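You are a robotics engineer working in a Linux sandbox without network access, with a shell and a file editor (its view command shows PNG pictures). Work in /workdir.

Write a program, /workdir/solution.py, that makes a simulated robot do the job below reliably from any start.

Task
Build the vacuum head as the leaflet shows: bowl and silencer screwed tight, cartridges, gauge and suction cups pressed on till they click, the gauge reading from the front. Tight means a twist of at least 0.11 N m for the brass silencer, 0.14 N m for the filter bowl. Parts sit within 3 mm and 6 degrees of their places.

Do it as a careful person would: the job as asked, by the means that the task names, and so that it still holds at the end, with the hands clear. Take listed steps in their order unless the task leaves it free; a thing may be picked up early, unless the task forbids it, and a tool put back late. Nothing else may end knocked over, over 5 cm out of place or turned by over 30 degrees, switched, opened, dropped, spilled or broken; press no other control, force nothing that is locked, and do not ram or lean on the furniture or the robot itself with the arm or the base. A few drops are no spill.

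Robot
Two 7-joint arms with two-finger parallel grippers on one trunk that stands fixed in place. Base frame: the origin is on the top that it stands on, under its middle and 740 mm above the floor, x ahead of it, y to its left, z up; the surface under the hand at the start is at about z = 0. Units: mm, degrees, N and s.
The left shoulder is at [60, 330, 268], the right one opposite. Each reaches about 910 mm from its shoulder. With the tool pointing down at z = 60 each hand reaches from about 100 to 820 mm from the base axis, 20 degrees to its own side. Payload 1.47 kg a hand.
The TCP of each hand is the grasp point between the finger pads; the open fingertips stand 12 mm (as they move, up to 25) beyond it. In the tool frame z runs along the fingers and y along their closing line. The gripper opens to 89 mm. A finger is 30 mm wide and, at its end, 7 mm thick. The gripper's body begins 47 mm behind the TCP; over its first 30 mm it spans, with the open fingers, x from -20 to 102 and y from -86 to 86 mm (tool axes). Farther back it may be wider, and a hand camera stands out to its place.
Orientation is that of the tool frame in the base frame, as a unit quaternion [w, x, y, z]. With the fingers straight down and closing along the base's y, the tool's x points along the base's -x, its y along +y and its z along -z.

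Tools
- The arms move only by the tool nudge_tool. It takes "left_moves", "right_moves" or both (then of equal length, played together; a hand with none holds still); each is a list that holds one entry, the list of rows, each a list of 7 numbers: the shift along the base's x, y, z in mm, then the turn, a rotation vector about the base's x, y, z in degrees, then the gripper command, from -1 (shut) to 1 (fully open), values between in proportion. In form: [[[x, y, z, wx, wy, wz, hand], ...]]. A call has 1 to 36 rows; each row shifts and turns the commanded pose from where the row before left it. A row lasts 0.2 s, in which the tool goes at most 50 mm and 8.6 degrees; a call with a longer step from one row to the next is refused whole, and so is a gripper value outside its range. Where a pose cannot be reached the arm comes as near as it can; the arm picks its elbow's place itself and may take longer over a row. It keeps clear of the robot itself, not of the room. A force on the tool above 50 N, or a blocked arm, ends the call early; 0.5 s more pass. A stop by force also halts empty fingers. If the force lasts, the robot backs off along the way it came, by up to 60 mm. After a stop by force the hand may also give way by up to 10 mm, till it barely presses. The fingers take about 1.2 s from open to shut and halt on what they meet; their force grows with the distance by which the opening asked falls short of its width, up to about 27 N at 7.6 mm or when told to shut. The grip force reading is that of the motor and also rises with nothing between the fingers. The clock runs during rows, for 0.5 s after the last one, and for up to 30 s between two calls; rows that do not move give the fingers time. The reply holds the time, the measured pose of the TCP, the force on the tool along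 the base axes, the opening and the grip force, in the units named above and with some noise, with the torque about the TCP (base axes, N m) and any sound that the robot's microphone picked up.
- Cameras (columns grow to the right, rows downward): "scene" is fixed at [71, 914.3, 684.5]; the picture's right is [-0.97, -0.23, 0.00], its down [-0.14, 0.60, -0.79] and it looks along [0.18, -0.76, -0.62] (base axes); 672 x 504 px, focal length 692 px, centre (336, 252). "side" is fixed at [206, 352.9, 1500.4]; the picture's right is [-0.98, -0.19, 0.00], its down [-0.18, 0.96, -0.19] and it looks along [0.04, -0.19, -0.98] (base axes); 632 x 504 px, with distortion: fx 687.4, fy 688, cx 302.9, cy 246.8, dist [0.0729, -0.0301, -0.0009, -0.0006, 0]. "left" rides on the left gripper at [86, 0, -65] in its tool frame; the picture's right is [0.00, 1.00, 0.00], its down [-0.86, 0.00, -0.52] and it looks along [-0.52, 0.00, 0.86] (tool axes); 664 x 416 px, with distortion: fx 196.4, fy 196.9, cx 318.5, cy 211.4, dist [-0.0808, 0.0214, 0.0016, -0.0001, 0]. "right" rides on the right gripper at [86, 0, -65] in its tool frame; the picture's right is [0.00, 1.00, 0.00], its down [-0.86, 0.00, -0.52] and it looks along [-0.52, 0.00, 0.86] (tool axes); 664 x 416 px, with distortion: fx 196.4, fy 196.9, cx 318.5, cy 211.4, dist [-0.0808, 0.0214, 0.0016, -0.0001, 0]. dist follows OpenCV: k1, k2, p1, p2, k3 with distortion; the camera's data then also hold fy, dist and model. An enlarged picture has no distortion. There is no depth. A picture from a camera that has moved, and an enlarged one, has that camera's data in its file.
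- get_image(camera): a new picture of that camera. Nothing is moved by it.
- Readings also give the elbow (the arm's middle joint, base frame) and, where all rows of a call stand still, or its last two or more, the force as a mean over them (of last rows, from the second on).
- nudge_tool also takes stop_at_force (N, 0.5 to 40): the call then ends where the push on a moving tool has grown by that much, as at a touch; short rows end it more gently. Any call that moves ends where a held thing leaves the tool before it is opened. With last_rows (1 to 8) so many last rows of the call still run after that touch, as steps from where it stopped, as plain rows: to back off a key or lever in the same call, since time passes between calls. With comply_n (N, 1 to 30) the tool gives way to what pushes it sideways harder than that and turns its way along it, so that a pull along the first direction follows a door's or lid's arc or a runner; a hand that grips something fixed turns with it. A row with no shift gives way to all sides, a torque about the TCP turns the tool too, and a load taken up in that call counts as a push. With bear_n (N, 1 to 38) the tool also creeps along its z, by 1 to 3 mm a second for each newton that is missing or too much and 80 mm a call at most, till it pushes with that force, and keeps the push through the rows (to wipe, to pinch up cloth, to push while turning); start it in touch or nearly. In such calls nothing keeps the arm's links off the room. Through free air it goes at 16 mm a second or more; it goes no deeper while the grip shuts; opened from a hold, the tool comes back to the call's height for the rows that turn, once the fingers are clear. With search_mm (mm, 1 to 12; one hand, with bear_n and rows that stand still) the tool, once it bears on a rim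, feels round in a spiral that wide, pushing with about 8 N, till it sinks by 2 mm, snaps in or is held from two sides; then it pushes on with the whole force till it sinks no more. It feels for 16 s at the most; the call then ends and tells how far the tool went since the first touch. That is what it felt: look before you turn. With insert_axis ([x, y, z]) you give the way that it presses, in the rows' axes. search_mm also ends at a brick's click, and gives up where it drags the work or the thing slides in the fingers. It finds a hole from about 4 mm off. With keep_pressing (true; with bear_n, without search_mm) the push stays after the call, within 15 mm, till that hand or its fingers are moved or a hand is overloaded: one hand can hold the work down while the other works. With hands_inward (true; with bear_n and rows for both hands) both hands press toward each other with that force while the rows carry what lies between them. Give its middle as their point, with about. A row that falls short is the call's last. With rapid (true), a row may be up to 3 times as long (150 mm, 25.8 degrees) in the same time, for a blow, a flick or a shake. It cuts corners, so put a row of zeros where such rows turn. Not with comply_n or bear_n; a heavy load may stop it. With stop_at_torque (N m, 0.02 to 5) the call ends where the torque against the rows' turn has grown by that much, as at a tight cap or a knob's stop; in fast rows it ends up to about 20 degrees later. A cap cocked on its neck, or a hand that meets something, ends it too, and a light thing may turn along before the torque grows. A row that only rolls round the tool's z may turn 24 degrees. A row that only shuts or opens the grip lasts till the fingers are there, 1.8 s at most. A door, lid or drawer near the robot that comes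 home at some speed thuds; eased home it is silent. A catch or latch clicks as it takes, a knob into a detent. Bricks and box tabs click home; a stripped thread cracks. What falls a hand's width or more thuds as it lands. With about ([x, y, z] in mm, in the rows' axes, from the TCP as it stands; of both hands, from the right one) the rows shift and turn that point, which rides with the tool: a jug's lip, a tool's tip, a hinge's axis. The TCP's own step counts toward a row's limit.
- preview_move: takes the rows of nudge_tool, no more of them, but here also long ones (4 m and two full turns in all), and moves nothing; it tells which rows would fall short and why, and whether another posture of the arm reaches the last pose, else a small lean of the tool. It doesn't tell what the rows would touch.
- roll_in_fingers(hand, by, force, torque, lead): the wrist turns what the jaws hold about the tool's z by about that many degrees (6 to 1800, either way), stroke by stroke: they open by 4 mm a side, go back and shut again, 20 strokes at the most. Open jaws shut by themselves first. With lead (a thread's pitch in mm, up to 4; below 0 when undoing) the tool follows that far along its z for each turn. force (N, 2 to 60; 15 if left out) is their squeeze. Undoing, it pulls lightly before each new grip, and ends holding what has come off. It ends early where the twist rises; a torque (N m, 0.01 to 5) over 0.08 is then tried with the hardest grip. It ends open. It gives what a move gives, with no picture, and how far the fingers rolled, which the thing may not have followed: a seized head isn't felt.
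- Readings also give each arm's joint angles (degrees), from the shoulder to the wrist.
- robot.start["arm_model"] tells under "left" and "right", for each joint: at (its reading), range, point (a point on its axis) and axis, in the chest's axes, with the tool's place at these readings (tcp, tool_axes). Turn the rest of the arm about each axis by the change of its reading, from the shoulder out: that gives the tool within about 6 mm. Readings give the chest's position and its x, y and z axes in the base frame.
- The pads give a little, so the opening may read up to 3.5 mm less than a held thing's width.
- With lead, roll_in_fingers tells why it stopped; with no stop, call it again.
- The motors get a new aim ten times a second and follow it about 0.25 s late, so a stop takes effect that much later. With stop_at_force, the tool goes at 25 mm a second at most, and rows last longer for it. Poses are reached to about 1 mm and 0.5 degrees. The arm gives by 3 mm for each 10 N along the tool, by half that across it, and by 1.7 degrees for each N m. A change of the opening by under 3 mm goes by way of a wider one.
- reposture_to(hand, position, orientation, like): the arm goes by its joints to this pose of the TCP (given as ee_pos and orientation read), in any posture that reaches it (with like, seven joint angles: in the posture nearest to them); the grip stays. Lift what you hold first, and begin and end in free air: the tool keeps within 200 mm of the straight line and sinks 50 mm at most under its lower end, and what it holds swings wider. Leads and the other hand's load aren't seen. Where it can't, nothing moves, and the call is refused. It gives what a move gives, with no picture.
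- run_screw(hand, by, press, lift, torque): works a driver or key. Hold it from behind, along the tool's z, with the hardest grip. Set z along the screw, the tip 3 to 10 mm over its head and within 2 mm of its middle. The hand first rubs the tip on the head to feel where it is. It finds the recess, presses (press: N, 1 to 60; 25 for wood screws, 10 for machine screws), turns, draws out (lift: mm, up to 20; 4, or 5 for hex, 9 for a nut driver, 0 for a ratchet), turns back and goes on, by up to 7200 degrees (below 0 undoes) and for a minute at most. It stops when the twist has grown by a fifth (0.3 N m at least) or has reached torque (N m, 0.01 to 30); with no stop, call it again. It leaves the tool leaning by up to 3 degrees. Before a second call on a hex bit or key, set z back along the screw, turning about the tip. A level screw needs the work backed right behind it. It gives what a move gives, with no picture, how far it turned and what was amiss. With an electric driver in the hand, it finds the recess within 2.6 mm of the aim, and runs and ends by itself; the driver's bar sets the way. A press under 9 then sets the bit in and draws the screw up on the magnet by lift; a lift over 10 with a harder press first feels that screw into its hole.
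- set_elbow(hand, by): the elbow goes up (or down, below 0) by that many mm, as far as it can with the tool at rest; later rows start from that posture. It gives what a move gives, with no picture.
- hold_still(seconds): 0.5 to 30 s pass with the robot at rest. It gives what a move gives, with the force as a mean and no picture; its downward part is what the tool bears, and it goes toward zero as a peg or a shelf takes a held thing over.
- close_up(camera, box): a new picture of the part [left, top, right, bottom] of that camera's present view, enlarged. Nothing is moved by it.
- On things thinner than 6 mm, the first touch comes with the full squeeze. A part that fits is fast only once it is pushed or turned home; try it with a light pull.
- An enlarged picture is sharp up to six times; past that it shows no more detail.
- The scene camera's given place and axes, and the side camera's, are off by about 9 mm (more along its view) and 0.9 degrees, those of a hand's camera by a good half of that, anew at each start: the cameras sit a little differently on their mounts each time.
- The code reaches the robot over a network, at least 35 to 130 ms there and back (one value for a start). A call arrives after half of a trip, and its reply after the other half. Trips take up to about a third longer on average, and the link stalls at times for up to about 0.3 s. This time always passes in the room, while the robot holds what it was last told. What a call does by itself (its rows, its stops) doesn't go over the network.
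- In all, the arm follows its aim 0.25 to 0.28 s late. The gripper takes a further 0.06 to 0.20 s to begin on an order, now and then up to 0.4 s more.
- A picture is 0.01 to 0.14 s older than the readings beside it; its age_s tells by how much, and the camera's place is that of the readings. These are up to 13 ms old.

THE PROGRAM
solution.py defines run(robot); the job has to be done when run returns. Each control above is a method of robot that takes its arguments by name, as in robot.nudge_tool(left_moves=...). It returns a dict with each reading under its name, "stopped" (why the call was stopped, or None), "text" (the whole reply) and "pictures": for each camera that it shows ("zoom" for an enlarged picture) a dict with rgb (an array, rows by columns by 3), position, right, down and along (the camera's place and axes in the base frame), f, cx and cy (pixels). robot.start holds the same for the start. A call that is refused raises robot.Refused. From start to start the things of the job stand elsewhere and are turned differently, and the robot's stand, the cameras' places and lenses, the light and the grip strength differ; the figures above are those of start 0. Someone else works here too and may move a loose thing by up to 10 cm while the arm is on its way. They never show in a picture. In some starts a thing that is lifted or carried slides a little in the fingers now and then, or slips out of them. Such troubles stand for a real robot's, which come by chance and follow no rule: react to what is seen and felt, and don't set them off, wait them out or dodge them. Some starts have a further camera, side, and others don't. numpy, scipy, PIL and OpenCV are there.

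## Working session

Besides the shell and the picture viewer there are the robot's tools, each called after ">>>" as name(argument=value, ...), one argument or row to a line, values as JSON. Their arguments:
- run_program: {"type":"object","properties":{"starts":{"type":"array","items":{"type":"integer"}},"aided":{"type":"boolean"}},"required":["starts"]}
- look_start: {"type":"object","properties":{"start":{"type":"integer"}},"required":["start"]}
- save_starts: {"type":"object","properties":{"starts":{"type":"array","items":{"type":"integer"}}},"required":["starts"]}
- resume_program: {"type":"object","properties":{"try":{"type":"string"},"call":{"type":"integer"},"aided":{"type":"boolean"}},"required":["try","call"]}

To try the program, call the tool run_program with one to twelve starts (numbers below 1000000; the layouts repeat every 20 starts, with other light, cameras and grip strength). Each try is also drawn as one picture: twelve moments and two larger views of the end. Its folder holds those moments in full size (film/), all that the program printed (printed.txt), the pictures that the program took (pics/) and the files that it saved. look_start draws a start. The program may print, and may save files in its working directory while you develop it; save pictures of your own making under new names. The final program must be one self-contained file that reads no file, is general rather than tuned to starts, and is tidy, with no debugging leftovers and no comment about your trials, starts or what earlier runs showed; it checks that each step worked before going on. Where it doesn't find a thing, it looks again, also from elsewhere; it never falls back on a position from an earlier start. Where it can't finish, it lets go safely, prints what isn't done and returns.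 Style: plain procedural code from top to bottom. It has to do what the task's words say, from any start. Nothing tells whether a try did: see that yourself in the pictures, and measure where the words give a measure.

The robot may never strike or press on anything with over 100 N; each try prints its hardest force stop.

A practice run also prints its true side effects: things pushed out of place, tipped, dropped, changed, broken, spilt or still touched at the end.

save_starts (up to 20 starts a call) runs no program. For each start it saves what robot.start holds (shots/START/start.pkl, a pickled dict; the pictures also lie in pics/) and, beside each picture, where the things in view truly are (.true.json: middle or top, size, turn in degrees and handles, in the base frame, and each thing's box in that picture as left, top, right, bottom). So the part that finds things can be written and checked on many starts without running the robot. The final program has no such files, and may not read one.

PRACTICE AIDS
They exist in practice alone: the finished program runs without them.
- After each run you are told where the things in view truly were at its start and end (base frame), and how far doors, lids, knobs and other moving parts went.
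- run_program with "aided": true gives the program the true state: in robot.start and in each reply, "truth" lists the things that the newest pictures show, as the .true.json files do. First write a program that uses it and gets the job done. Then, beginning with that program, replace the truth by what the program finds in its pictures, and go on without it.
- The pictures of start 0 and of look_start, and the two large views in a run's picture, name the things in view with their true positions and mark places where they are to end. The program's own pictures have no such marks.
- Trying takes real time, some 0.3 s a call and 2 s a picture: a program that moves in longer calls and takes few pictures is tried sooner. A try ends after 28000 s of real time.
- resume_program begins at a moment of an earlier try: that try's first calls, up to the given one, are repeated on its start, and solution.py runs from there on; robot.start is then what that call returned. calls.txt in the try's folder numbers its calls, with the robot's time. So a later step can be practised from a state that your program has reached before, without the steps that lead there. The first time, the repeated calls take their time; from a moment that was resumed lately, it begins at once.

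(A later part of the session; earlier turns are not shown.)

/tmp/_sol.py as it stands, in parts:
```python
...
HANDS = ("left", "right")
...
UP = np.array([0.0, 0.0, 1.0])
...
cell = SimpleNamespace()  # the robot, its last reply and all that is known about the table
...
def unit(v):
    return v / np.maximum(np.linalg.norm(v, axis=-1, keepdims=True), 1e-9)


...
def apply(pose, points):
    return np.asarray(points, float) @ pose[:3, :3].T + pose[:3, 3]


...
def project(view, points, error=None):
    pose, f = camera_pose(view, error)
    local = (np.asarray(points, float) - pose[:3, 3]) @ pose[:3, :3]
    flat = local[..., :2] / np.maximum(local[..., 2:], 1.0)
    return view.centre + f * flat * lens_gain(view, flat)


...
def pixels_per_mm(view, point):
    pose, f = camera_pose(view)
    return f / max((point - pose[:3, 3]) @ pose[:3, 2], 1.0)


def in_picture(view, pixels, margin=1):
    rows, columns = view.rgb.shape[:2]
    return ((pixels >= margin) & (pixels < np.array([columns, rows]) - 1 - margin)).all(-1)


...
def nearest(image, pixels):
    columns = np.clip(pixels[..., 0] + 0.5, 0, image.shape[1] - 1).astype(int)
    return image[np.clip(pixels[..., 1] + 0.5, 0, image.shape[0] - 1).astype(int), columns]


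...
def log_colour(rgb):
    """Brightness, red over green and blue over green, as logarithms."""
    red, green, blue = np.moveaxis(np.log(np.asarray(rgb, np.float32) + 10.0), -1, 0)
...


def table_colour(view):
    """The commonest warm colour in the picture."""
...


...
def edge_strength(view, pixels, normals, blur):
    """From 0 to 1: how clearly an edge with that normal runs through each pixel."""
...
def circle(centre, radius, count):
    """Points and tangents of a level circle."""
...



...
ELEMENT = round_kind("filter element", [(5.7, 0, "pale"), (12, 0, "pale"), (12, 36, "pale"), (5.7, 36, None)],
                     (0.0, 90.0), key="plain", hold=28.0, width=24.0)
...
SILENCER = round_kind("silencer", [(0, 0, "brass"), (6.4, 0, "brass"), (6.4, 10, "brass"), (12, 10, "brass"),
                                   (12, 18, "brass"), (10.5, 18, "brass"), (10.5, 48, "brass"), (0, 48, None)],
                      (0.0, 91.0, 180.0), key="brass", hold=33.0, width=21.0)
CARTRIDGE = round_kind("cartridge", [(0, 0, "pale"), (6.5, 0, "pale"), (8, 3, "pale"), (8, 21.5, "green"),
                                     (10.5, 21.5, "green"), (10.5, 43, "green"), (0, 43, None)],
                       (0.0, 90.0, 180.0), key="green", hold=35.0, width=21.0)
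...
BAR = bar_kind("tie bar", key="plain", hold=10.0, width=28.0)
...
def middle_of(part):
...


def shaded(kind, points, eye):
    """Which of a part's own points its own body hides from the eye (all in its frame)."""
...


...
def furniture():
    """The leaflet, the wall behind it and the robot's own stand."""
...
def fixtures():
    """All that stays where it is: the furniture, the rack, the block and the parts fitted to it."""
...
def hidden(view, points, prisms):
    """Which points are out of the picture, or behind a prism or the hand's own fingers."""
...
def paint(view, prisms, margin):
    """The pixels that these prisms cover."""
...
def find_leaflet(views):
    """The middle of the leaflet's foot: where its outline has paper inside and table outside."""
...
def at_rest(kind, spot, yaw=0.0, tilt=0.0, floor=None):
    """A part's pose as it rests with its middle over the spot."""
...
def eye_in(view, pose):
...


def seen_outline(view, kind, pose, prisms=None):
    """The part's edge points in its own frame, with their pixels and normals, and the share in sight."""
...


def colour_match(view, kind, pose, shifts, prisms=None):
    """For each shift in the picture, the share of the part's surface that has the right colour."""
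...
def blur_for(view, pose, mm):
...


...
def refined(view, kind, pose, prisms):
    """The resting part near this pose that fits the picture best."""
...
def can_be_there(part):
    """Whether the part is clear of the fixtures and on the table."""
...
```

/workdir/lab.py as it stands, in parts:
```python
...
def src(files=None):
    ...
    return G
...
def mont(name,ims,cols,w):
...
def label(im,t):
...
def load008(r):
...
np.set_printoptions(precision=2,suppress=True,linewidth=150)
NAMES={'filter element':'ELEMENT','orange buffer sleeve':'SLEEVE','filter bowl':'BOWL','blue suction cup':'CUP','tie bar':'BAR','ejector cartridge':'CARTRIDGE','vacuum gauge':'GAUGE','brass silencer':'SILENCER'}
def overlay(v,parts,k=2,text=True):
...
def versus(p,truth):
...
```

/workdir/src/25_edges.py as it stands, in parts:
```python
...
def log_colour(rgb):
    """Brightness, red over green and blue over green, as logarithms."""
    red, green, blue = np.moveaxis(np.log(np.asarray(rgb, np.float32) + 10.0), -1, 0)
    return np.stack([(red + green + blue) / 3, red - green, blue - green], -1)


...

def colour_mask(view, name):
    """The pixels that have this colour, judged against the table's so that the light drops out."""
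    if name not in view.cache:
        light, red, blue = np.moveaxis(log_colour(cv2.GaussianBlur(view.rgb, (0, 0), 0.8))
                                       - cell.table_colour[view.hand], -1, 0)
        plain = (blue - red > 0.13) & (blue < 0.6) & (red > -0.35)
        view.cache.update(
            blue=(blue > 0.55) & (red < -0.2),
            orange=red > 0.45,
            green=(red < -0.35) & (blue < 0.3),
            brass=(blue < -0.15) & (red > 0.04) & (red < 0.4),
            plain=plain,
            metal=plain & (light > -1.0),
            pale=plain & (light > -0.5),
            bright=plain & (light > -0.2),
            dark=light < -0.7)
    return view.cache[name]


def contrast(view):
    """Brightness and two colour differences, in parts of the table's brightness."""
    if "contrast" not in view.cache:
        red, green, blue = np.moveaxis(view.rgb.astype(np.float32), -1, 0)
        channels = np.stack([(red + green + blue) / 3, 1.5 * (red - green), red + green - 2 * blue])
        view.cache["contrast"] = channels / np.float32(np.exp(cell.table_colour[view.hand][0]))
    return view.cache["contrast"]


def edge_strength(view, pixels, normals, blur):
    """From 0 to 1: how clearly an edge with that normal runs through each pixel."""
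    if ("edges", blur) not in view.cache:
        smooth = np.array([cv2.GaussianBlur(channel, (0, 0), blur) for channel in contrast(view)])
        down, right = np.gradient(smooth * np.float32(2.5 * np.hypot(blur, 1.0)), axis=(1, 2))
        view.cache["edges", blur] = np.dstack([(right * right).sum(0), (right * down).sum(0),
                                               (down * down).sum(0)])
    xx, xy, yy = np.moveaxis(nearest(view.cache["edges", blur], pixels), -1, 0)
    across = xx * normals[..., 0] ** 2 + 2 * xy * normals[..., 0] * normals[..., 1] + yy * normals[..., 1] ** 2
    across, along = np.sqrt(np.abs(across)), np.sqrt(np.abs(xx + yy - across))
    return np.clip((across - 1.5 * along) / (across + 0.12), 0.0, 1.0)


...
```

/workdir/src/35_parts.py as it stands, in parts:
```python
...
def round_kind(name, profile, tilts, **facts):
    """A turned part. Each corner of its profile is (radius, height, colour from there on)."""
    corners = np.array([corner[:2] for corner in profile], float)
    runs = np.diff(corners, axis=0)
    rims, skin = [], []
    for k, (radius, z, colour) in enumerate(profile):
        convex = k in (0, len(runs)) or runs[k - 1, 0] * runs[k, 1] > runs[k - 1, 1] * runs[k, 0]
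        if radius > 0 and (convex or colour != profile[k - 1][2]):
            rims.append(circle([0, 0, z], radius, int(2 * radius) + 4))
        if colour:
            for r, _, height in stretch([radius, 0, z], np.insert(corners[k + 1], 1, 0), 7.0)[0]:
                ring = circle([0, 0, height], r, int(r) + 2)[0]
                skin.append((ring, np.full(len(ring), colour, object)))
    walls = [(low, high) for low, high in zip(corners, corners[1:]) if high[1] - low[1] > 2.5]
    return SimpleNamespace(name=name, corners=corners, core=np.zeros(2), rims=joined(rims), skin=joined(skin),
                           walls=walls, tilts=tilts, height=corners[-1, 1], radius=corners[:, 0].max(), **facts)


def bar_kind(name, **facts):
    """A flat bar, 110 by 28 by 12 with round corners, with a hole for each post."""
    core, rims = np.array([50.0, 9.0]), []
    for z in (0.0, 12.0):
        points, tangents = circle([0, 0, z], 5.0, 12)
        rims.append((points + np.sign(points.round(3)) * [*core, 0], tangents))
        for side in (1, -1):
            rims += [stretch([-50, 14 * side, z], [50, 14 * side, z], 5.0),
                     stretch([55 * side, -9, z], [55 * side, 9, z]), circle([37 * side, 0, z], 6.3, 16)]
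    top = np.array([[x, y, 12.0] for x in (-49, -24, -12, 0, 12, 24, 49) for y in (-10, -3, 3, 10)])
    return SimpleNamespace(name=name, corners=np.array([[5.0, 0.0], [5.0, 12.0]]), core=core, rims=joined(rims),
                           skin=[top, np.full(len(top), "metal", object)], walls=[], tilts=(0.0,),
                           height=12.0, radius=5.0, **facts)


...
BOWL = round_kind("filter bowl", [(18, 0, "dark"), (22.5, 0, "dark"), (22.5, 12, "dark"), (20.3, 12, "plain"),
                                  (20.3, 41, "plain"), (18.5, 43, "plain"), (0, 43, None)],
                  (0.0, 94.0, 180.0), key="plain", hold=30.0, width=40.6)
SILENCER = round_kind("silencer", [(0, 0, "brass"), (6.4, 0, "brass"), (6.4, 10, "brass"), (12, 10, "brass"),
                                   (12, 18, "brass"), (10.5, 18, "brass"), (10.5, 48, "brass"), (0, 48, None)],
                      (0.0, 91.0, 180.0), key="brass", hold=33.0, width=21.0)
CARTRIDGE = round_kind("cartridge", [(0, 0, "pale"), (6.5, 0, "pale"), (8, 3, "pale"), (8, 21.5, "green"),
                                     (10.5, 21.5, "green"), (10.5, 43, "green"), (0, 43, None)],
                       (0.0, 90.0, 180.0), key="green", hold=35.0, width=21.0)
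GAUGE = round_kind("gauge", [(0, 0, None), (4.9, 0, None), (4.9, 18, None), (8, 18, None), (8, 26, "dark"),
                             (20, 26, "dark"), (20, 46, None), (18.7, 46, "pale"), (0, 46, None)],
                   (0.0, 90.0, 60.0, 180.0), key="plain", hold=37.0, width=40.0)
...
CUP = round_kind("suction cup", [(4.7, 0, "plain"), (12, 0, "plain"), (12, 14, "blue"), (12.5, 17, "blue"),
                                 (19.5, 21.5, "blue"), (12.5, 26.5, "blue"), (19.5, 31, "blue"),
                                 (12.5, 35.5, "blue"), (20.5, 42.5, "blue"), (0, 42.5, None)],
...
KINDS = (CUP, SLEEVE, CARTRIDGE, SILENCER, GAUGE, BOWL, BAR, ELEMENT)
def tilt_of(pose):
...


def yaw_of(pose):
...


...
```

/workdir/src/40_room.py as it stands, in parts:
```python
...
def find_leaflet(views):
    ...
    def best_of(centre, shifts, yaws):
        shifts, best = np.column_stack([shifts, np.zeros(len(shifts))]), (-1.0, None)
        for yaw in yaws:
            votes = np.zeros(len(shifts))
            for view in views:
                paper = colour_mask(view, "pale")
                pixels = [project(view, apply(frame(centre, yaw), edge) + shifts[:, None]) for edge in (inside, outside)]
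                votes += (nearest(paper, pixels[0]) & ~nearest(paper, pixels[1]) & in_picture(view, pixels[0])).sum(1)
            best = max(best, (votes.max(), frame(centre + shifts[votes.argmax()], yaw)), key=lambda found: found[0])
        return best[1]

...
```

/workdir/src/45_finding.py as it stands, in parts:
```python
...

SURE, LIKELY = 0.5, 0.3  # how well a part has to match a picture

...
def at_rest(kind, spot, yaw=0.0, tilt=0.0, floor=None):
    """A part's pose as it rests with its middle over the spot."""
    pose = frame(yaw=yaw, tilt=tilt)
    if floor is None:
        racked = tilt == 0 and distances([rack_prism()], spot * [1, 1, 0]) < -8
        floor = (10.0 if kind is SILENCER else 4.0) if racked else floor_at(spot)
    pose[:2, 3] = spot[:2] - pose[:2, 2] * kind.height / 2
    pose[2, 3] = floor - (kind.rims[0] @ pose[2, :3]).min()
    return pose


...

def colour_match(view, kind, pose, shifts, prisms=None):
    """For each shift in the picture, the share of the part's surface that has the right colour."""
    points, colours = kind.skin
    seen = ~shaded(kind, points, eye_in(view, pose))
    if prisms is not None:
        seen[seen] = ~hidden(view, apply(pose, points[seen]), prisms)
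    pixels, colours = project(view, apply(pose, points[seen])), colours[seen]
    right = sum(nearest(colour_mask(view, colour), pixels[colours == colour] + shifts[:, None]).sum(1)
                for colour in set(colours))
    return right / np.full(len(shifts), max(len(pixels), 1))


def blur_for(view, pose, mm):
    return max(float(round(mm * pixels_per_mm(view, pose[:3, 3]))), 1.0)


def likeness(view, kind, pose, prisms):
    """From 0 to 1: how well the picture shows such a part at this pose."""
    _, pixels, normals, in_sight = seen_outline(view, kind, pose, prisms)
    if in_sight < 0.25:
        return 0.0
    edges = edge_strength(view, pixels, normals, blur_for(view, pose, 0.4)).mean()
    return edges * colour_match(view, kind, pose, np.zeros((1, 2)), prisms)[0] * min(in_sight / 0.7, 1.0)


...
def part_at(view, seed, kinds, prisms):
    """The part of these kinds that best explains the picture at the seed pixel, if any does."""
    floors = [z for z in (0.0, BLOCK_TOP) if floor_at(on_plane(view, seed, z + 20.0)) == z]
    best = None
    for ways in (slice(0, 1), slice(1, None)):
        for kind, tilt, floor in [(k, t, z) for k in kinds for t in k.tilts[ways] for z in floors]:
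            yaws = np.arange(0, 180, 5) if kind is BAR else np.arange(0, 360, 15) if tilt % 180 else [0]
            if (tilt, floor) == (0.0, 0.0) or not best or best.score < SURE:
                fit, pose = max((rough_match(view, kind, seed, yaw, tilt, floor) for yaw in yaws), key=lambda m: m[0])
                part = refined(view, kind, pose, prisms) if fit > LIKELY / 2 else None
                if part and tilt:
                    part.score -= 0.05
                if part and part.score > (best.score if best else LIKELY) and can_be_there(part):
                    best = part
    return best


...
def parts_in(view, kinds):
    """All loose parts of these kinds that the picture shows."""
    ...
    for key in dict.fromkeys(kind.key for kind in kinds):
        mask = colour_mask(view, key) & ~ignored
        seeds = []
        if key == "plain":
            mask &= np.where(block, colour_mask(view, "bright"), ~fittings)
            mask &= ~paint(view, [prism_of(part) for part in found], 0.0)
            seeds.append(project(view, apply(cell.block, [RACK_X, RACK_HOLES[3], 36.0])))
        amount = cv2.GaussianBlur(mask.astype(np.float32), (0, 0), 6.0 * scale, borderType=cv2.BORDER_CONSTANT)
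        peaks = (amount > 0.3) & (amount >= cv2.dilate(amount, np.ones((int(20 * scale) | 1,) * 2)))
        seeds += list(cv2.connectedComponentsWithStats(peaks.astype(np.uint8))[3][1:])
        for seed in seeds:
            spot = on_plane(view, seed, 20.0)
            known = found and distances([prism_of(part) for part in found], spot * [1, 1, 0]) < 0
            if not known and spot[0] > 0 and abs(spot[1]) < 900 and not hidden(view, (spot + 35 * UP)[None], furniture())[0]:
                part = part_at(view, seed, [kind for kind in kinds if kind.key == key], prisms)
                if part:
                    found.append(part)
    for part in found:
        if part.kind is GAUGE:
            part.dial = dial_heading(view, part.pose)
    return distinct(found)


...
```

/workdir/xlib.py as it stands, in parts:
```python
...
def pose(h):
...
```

```bash
cd /workdir && rm -f /tmp/a.png; cat > /tmp/t.py <<'EOF'
from lab import *
import collections
g=src(); cell=g['cell']; globals().update({k:x for k,x in g.items() if k[0]!='_'})
ims=[]; S=collections.defaultdict(list)
show={('008_start11',14,'CARTRIDGE'),('008_start11',17,'ELEMENT'),('008_start11',19,'SILENCER'),('008_start11',15,'SLEEVE'),('008_start11',16,'BOWL'),('008_start11',7,'GAUGE'),('008_start11',6,'CUP'),('008_start25',18,'ELEMENT'),('008_start25',14,'BOWL'),('008_start25',17,'CARTRIDGE'),('008_start14',18,'BAR'),('008_start14',8,'SILENCER')}
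for r in ('008_start11','008_start14','008_start25','008_start42'):
    V,d=load008(r); cell.block=cell.block['right']; cell.fitted=[]
    cell.leaflet=find_leaflet([v for v in V if v.tag in('survey',)])
    T={(t['name'],tuple(t['centre'])):t for t in d['start']['truth']}.values()
    for v in V:
        if v.tag=='survey' or v.tag[:3]=='pre':
            for t in T:
                kind=g[NAMES[t['name']]]; c=np.array(t['centre'])
                if not in_picture(v,project(v,c),40) or hidden(v,c[None]+UP*15,fixtures())[0]: continue
                yaw=t['yaw']+(90 if kind is BAR else 0)
                if t['tilt']: yaw=97 if '11' in r else 88
                p=refined(v,kind,at_rest(kind,c,yaw,90. if t['tilt'] else 0.),fixtures())
                pts,col=kind.skin; seen=~shaded(kind,pts,eye_in(v,p.pose)); L=log_colour(cv2.GaussianBlur(v.rgb,(0,0),.8))-cell.table_colour[v.hand]
                for cn in set(col[seen]): S[kind.name,cn]+=list(nearest(L,project(v,apply(p.pose,pts[seen&(col==cn)]))))
                if (r,v.index,NAMES[t['name']]) in show and np.linalg.norm(project(v,c)-[332,207])<200:
                    _,px,n,_=seen_outline(v,kind,p.pose,fixtures()); s=edge_strength(v,px,n,blur_for(v,p.pose,.4))
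                    k=3 if kind is not BAR else 1.2; cc=project(v,middle_of(p)); M=np.array([[k,0,250-k*cc[0]],[0,k,250-k*cc[1]]])
                    im=cv2.warpAffine(v.rgb,M,(500,500),flags=cv2.INTER_CUBIC)
                    for q,x in zip(px*k+M[:,2],s): cv2.circle(im,tuple(q.round().astype(int)),2,(255,int(255*x),int(255*x)),-1)
                    ims.append(label(im,f'{p.score:.2f} e{s.mean():.2f} d{np.linalg.norm((middle_of(p)-c)[:2]):.1f}'))
            S['table','']+=list((log_colour(cv2.GaussianBlur(v.rgb,(0,0),.8))-cell.table_colour[v.hand])[::20,::20].reshape(-1,3)) if v.index==15 else []
for k,x in sorted(S.items()):
    x=np.array(x); x=np.column_stack([x,x[:,2]-x[:,1]]); print(k,len(x),*[np.percentile(x[:,i],[5,50,95]) for i in range(4)])
mont('/tmp/a.png',ims,5,380)
EOF
python3 - < /tmp/t.py
```

```text
('cartridge', 'green') 746 [-1.02 -0.64 -0.2 ] [-0.87 -0.48 -0.15] [-0.39 -0.23  0.03] [0.07 0.26 0.49]
('cartridge', 'pale') 337 [-0.81 -0.21  0.11] [-0.17 -0.06  0.  ] [-0.02  0.08  0.12] [0.01 0.15 0.2 ]
('filter bowl', 'dark') 285 [-1.42 -0.9  -0.32] [-0.07 -0.01  0.02] [-0.01  0.05  0.17] [-0.03  0.06  0.23]
('filter bowl', 'plain') 848 [-0.82 -0.6   0.1 ] [-0.18 -0.1  -0.03] [0.03 0.12 0.2 ] [0.06 0.23 0.35]
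('filter element', 'pale') 428 [-0.59 -0.22  0.27] [-0.05 -0.02  0.  ] [0.01 0.06 0.12] [0.01 0.08 0.17]
('gauge', 'dark') 325 [-1.25 -0.85 -0.31] [-0.05 -0.02  0.01] [0.01 0.07 0.12] [0.   0.09 0.16]
('gauge', 'pale') 330 [-0.04  0.22  0.33] [-0.09 -0.06 -0.02] [0.11 0.14 0.15] [0.14 0.19 0.21]
('silencer', 'brass') 618 [-0.89 -0.56 -0.21] [-0.05  0.07  0.15] [-0.49 -0.19  0.12] [-0.63 -0.26  0.17]
('sleeve', 'orange') 1234 [-1.21 -0.67 -0.28] [0.18 0.54 0.69] [-0.6  -0.28 -0.04] [-1.29 -0.82 -0.22]
('suction cup', 'blue') 1391 [-0.84 -0.48 -0.29] [-0.71 -0.57 -0.41] [0.61 0.69 0.73] [1.02 1.26 1.43]
('suction cup', 'plain') 127 [-0.91 -0.62 -0.37] [-0.52 -0.22 -0.01] [0.03 0.45 0.67] [0.04 0.67 1.19]
('table', '') 2142 [-0.86 -0.11  0.03] [-0.05  0.01  0.04] [-0.03 -0.01  0.12] [-0.06 -0.02  0.17]
('tie bar', 'metal') 420 [-0.26  0.1   0.49] [-0.08 -0.08 -0.06] [0.14 0.19 0.21] [0.21 0.26 0.28]
```

View /tmp/a.png

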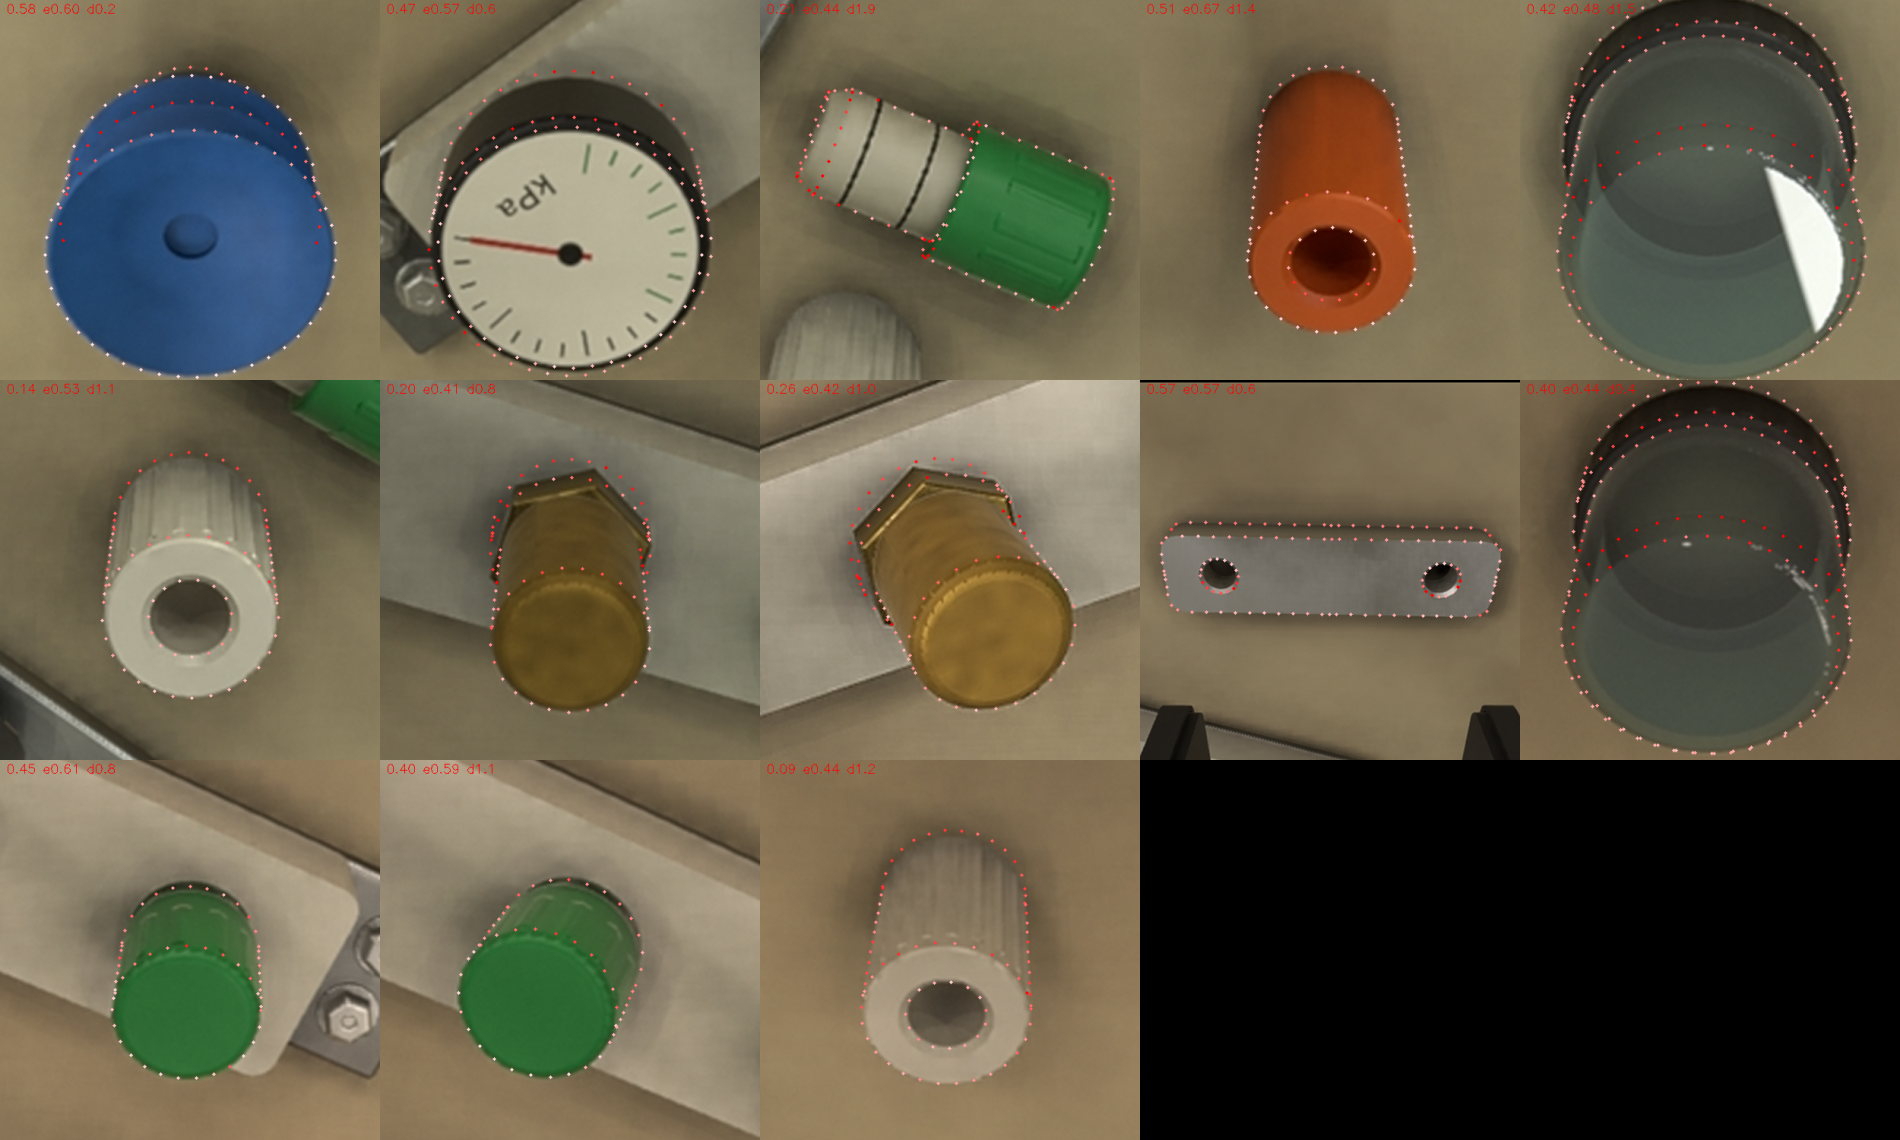

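```bash
cd /workdir && python3 - <<'EOF'
s=open('/workdir/src/25_edges.py').read()
a=s.index('def colour_mask'); b=s.index('def contrast')
s=s[:a]+'''def against_table(view):
    """Each pixel's log colour less that of the table near it, so that the light drops out."""
    colours = log_colour(cv2.GaussianBlur(view.rgb, (0, 0), 0.8)) - cell.table_colour[view.hand]
    small = colours[::4, ::4]
    table = ((np.abs(small) < [0.6, 0.06, 0.07]).all(-1, keepdims=True)).astype(np.float32)
    near = cv2.GaussianBlur(small * table, (0, 0), 12) / (cv2.GaussianBlur(table, (0, 0), 12)[..., None] + 0.05)
    return colours - cv2.resize(near, colours.shape[1::-1])


def colour_mask(view, name):
    """The pixels that have this colour."""
    if name not in view.cache:
        light, red, blue = np.moveaxis(against_table(view), -1, 0)
        cool, dull = blue - red, (red > -0.25) & (blue < 0.5)
        view.cache.update(
            blue=(blue > 0.45) & (red < -0.2),
            orange=red > 0.28,
            green=(red < -0.25) & (blue < 0.2),
            brass=(cool < -0.12) & (red < 0.28),
            plain=dull & ((cool > 0.07) | (cool > -0.03) & (light < -0.8)),
            metal=dull & (cool > 0.12) & (light > -0.9),
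            pale=dull & (cool > 0.035) & (light > -0.6),
            bright=dull & (cool > 0.07) & (light > -0.2),
            dark=dull & (light < -0.55))
    return view.cache[name]


'''+s[b:]
s=s.replace('np.float32) + 10.0)','np.float32) + 5.0)').replace('(across + 0.12)','(across + 0.05)')
open('/workdir/src/25_edges.py','w').write(s)
s=open('/workdir/src/35_parts.py').read()
s=s.replace('''    runs = np.diff(corners, axis=0)
''','''    runs = unit(np.diff(corners, axis=0))
''').replace('''        convex = k in (0, len(runs)) or runs[k - 1, 0] * runs[k, 1] > runs[k - 1, 1] * runs[k, 0]
        if radius > 0 and (convex or colour''','''        sharp = k in (0, len(runs)) or runs[k - 1, 0] * runs[k, 1] - runs[k - 1, 1] * runs[k, 0] > 0.5
        if radius > 0 and (sharp or colour''')
s=s.replace('(20.3, 41, "plain"), (18.5, 43, "plain"), (0, 43, None)]','(20.1, 42.5, "plain"), (0, 43, None)]')
s=s.replace('(20, 26, "dark"), (20, 46, None), (18.7, 46, "pale")','(19.7, 26.5, "dark"), (19.7, 45.6, "dark"), (18.4, 46, "bright")')
s=s.replace('(19.5, 21.5, "blue"), (12.5, 26.5, "blue"), (19.5, 31, "blue")','(19.1, 21.7, "blue"), (12.5, 26.5, "blue"), (19.1, 31, "blue")')
s=s.replace('(12, 10, "brass"),\n                                   (12, 18, "brass")','(11.6, 10, "brass"),\n                                   (11.6, 18, "brass")')
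open('/workdir/src/35_parts.py','w').write(s)
s=open('/workdir/src/45_finding.py').read()
s=s.replace('SURE, LIKELY = 0.5, 0.3','SURE, LIKELY = 0.55, 0.38')
open('/workdir/src/45_finding.py','w').write(s)
EOF
cat > ev008.py <<'EOF'
from lab import *
import time
g=src(); cell=g['cell']; globals().update({k:x for k,x in g.items() if k[0]!='_'})
ims=[]
for r in ('008_start11','008_start14','008_start25','008_start42'):
    V,d=load008(r); cell.block=cell.block['right']; cell.fitted=[]; t=time.time()
    for h in HANDS:
        W=[v for v in V if v.tag=='survey' and v.hand==h]
        if W: cell.table_colour[h]=table_colour(W[1])
    cell.leaflet=find_leaflet([v for v in V if v.tag in('survey',)]); print(r,'leaflet',cell.leaflet[:2,3]-cell.block[:2,3],yaw_of(cell.leaflet),round(time.time()-t,1))
    T={(t['name'],tuple(t['centre'])):t for t in d['start']['truth']}.values()
    for v in V:
        if v.tag=='survey' or v.tag[:3]=='pre':
            t=time.time(); P=parts_in(v,KINDS); o=[]; t=time.time()-t
            for p in P:
                e,tr=versus(p,T); n=np.linalg.norm(e[:2])
                o.append(f"{p.kind.name.split()[-1][:3]}{p.score*100:.0f}"+(f" t{tilt_of(p.pose):.0f}" if abs(tilt_of(p.pose))>1 else '')+(f' !!{n:.0f}' if n>4 else ''))
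            miss=[x['name'].split()[-1][:3] for x in T if in_picture(v,project(v,np.array(x['centre'])),25) and not hidden(v,np.array([x['centre']])+UP*10,fixtures())[0] and not any(p.kind is g[NAMES[x['name']]] and np.linalg.norm(middle_of(p)-x['centre'])<6 for p in P)]
            print(v.index,v.tag[-4:],f'{t:.1f}s',' '.join(o),'MISS '+' '.join(miss) if miss else '')
EOF
python3 ev008.py
```

```text
008_start11 leaflet [141.    43.23] -9.0 0.6
3 rvey 3.6s cup82 cup79 bar71 ele52 cup51 car50 sle48 gau44 ele39 !!243 MISS car sil
4 rvey 0.2s bar80 cup69 cup68 cup62 cup55 
6  cup 0.1s cup62 MISS cup
7 auge 0.5s gau70 MISS sil
11 rvey 1.1s bar76 sle69 bow62 sle61 car49 ele47 MISS car
12 rvey 0.2s sle67 sle66 bow60 sle58 
14 idge 0.2s ele69 car44 t90 MISS sle
15 eeve 0.1s sle58 
16 bowl 0.4s bow54 
17 ment 0.2s ele65 car43 t90 
18  bar 0.2s bar63 
19 ncer 0.5s gau71 car58 MISS sil
008_start14 leaflet [139.    11.38] -4.5 0.6
3 rvey 2.7s cup81 cup79 bar79 bar67 gau51 car49 ele48 sil42 MISS car
4 rvey 0.2s cup84 cup81 cup72 bar72 cup68 
6  cup 0.1s cup63 cup58 
7  bar 0.2s bar68 
8 auge 0.8s gau75 MISS car sil
12 rvey 1.2s bar74 sle68 sle64 sle63 bow60 car45 MISS ele car
13 rvey 0.2s sle64 sle57 bow57 
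15 idge 0.4s ele50 car45 t90 MISS sle
16 eeve 0.1s sle72 
17 bowl 0.5s bow55 MISS sle sle
18  bar 0.2s bar70 
19 ncer 0.5s gau71 car56 MISS sil
008_start25 leaflet [155.99 -14.22] -2.5 0.6
3 rvey 2.2s cup83 cup66 gau61 ele55 car54 car52 sle51 bar46 !!223 ele39 !!246 MISS sil
4 rvey 0.6s bar82 cup81 cup68 cup67 cup64 gau50 
6  cup 0.1s cup63 
7 auge 0.3s gau76 bar75 
11 rvey 1.2s sle66 bow61 sle58 sle57 sle55 car45 car43 ele40 MISS bar
12 rvey 0.5s bar69 sle60 bow58 
14 bowl 0.5s bow52 
15 eeve 0.1s sle63 
16  bar 0.2s bar70 sle70 
17 idge 0.2s car57 car54 MISS sil
18 ment 0.1s ele55 
19 ncer 0.6s car56 car53 MISS sil
008_start42 leaflet [166.99  14.67] -1.5 0.3
3 rvey 2.6s bar79 cup68 cup67 sle55 sle52 gau50 sil43 car40 ele38 !!433 MISS car
4 rvey 0.2s cup78 cup74 bar74 cup63 cup62 
6  cup 0.1s cup65 MISS cup
```

```bash
cd /workdir && rm -f /tmp/a.png; cat > /tmp/t.py <<'EOF'
from lab import *
g=src(); cell=g['cell']; globals().update({k:x for k,x in g.items() if k[0]!='_'})
ims=[]
for r,I in (('008_start11',(3,14)),('008_start25',(3,11,19)),('008_start14',(12,))):
    V,d=load008(r); cell.block=cell.block['right']; cell.fitted=[]
    for h in HANDS: cell.table_colour[h]=table_colour([v for v in V if v.tag=='survey' and v.hand==h][1])
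    cell.leaflet=find_leaflet([v for v in V if v.tag in('survey',)])
    for i in I:
        v=V[i]; P=parts_in(v,KINDS)
        s=refined(v,SILENCER,at_rest(SILENCER,apply(cell.block,[-145,-18,0])),fixtures())
        print(r,i,'sil',round(s.score,2),colour_match(v,SILENCER,s.pose,np.zeros((1,2)),fixtures()),can_be_there(s),[(p.kind.name,colour_match(v,p.kind,p.pose,np.zeros((1,2)),fixtures()).round(2)[0],middle_of(p).round()) for p in P if p.kind in(CARTRIDGE,ELEMENT)])
        m=v.rgb.copy()
        for n,c in (('plain',(120,120,120)),('bright',(255,255,255)),('dark',(0,0,0)),('brass',(255,255,0)),('orange',(255,100,0)),('green',(0,255,0)),('blue',(0,0,255))): m[colour_mask(v,n)]=c
        m[paint(v,furniture(),2)]//=2
        w=SimpleNamespace(**v.__dict__); w.rgb=m
        ims.append(overlay(w,P))
mont('/tmp/a.png',ims,3,640)
EOF
python3 - < /tmp/t.py
```

```text
008_start11 3 sil 0.37 [0.62] True [('filter element', np.float64(0.83), array([318., 107.,  18.])), ('cartridge', np.float64(0.76), array([274., -22.,  26.])), ('filter element', np.float64(1.0), array([ 387., -124.,   68.]))]
008_start11 14 sil 0.0 [0.] True [('filter element', np.float64(1.0), array([319., 108.,  18.])), ('cartridge', np.float64(0.86), array([283., 104.,  10.]))]
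008_start25 3 sil 0.39 [0.61] True [('filter element', np.float64(0.9), array([171., -17.,  18.])), ('cartridge', np.float64(0.81), array([273.,  25.,  26.])), ('cartridge', np.float64(0.78), array([274., -23.,  26.])), ('filter element', np.float64(1.0), array([ 389., -124.,   68.]))]
008_start25 11 sil 0.3 [0.64] True [('cartridge', np.float64(0.7), array([273., -19.,  26.])), ('cartridge', np.float64(0.65), array([273.,  29.,  26.])), ('filter element', np.float64(0.69), array([170., -13.,  18.]))]
008_start25 19 sil 0.36 [0.72] True [('cartridge', np.float64(0.84), array([273., -20.,  26.])), ('cartridge', np.float64(0.79), array([273.,  28.,  26.]))]
008_start14 12 sil 0.39 [0.71] True [('cartridge', np.float64(0.72), array([273., 130.,  26.]))]
```

View /tmp/a.png

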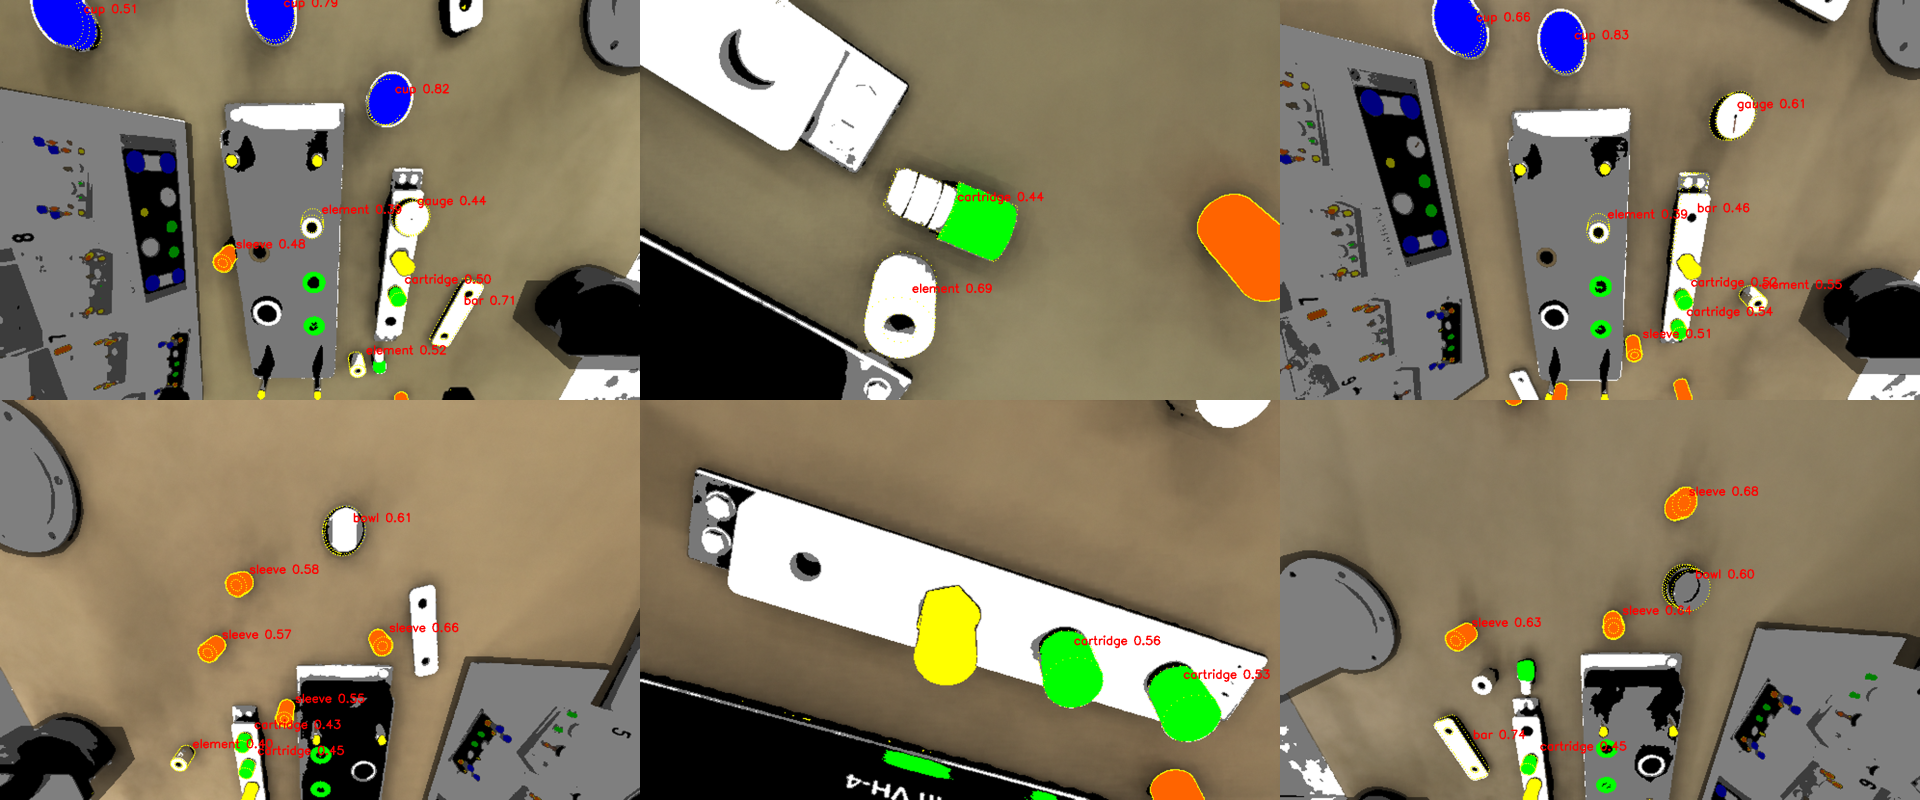

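```bash
cd /workdir && python3 - <<'EOF'
s=open('/workdir/src/35_parts.py').read()
s=s.replace('''                skin.append((ring, np.full(len(ring), colour, object)))''','''                normals = unit(ring * [1, 1, 0]) * runs[k, 1] - UP * runs[k, 0]
                skin.append((ring, normals, np.full(len(ring), colour, object)))''')
s=s.replace('skin=[top, np.full(len(top), "metal", object)], walls=[], tilts=(0.0,),\n                           height','skin=[top, np.tile(UP, (len(top), 1)), np.full(len(top), "metal", object)],\n                           walls=[], tilts=(0.0,), height')
s=s.replace('(6.5, 0, "pale"), (8, 3, "pale"), (8, 21.5, "green"),\n                                     (10.5, 21.5, "green"), (10.5, 43, "green")','(7, 0.4, "pale"), (8, 4, "pale"), (8, 21.5, "green"),\n                                     (10.4, 21.8, "green"), (10.3, 42.6, "green")')
open('/workdir/src/35_parts.py','w').write(s)
s=open('/workdir/src/45_finding.py').read()
a=s.index('def colour_match'); b=s.index('def blur_for')
s=s[:a]+'''def colour_match(view, kind, pose, shifts, prisms=None):
    """For each shift in the picture, the share of the part's surface that has the right colour."""
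    points, normals, colours = kind.skin
    eye = eye_in(view, pose)
    facing = (unit(eye - points) * normals).sum(1) - 0.25
    seen = (facing > 0) & ~shaded(kind, points, eye)
    if prisms is not None:
        seen[seen] = ~hidden(view, apply(pose, points[seen]), prisms)
    pixels, colours, facing = project(view, apply(pose, points[seen])), colours[seen], facing[seen]
    right = np.zeros(len(shifts))
    for colour in set(colours):
        right += nearest(colour_mask(view, colour), pixels[colours == colour] + shifts[:, None]) @ facing[colours == colour]
    return right / max(facing.sum(), 1.0)


'''+s[b:]
s=s.replace('''    _, pixels, normals, in_sight = seen_outline(view, kind, pose, prisms)
    if in_sight < 0.25:
        return 0.0
    edges = edge_strength(view, pixels, normals, blur_for(view, pose, 0.4)).mean()
''','''    _, pixels, normals, in_sight = seen_outline(view, kind, pose, prisms)
    if in_sight < 0.25:
        return 0.0
    crowding = (np.linalg.norm(pixels - pixels[:, None], axis=2) < 2.5 * pixels_per_mm(view, pose[:3, 3])).sum(1)
    edges = np.average(edge_strength(view, pixels, normals, blur_for(view, pose, 0.4)), weights=1.0 / crowding)
''')
s=s.replace('racked = tilt == 0 and distances','racked = tilt == 0 and kind in (CARTRIDGE, SILENCER, GAUGE) and distances')
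s=s.replace('''                if part and tilt:
                    part.score -= 0.05
''','''                if part:
                    part.score -= 0.04 * bool(tilt) + 0.06 * bool(floor)
''')
s=s.replace('amount > 0.3','amount > 0.2')
open('/workdir/src/45_finding.py','w').write(s)
s=open('/workdir/src/40_room.py').read()
s=s.replace('paper = colour_mask(view, "pale")','paper = colour_mask(view, "plain")')
open('/workdir/src/40_room.py','w').write(s)
EOF
python3 ev008.py; cat > /tmp/t.py <<'EOF'
from lab import *
g=src(); cell=g['cell']; globals().update({k:x for k,x in g.items() if k[0]!='_'})
V,d=load008('008_start25'); cell.block=cell.block['right']; cell.fitted=[]
for h in HANDS: cell.table_colour[h]=table_colour([v for v in V if v.tag=='survey' and v.hand==h][1])
cell.leaflet=find_leaflet([v for v in V if v.tag in('survey',)])
v=V[11]; pa=g['part_at']
def spy(view,seed,kinds,prisms):
    p=pa(view,seed,kinds,prisms); print(seed.round(),kinds[0].key,p and (p.kind.name,round(p.score,2))); return p
g['part_at']=spy; parts_in(v,[BAR]); s=refined(v,BAR,at_rest(BAR,np.array([516,180,0.]),103),fixtures()); print(s.score,can_be_there(s),project(v,middle_of(s)))
EOF
python3 - < /tmp/t.py
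```

```text
008_start11 leaflet [142.    43.23] -8.0 0.6
3 rvey 3.3s cup80 cup80 bar72 sle67 car64 ele60 cup58 gau50 sil50 ele44 !!243 ele42 t90 !!336 MISS car
4 rvey 0.2s bar79 cup72 cup72 cup69 cup59 
6  cup 0.1s cup68 MISS cup
7 auge 0.5s gau74 MISS sil
11 rvey 0.9s sle80 sle79 bar76 bow73 ele64 car58 car50 t90 
12 rvey 0.2s sle79 sle75 sle71 bow63 
14 idge 0.2s ele71 car62 t90 MISS sle
15 eeve 0.1s sle74 
16 bowl 0.4s bow51 
17 ment 0.2s ele67 car60 t90 
18  bar 0.2s bar65 
19 ncer 0.4s gau73 car69 MISS sil
008_start14 leaflet [138.    12.38] -3.5 0.6
3 rvey 2.9s cup84 cup80 bar79 car69 bar67 ele62 sil52 gau51 car43 t90 
4 rvey 0.2s cup84 cup80 cup77 bar74 cup72 
6  cup 0.1s cup73 cup68 
7  bar 0.2s bar69 
8 auge 0.8s gau77 MISS car sil
12 rvey 1.6s sle83 sle83 sle80 bar73 bow70 ele61 car56 car47 t90 
13 rvey 0.2s sle81 sle76 bow59 
15 idge 0.2s ele61 car58 t90 MISS sle
16 eeve 0.1s sle74 
17 bowl 0.5s bow54 MISS sle sle
18  bar 0.2s bar72 
19 ncer 0.6s gau78 car73 MISS sil
008_start25 leaflet [158.99 -15.22] -3.0 0.7
3 rvey 2.3s cup83 cup70 car69 ele68 sle66 gau62 car57 sil52 ele46 t90 !!321 ele40 !!246 
4 rvey 0.6s bar82 cup77 cup74 cup72 cup70 gau53 
6  cup 0.1s cup72 
7 auge 0.3s bar77 gau77 
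11 rvey 1.1s sle81 sle80 sle78 bow73 sle69 car61 ele55 car54 bar40 !!8 MISS bar
12 rvey 0.5s sle72 bar71 bow60 
14 bowl 0.4s bow48 
15 eeve 0.1s sle75 
16  bar 0.2s sle78 bar70 
17 idge 0.2s car71 car71 MISS sil
18 ment 0.2s ele61 
19 ncer 0.5s car69 car65 MISS sil
008_start42 leaflet [167.99  14.67] -1.5 0.3
3 rvey 3.3s bar79 sle75 cup73 sle70 car66 cup65 ele52 t90 !!507 gau49 car46 MISS sil
4 rvey 0.2s cup85 cup80 bar74 cup71 cup68 
6  cup 0.1s cup72 MISS cup
[357. 135.] plain None
[438. 213.] plain ('tie bar', np.float64(0.4))
[185. 377.] plain None
0.768421571465726 True [438.51 241.06]
```

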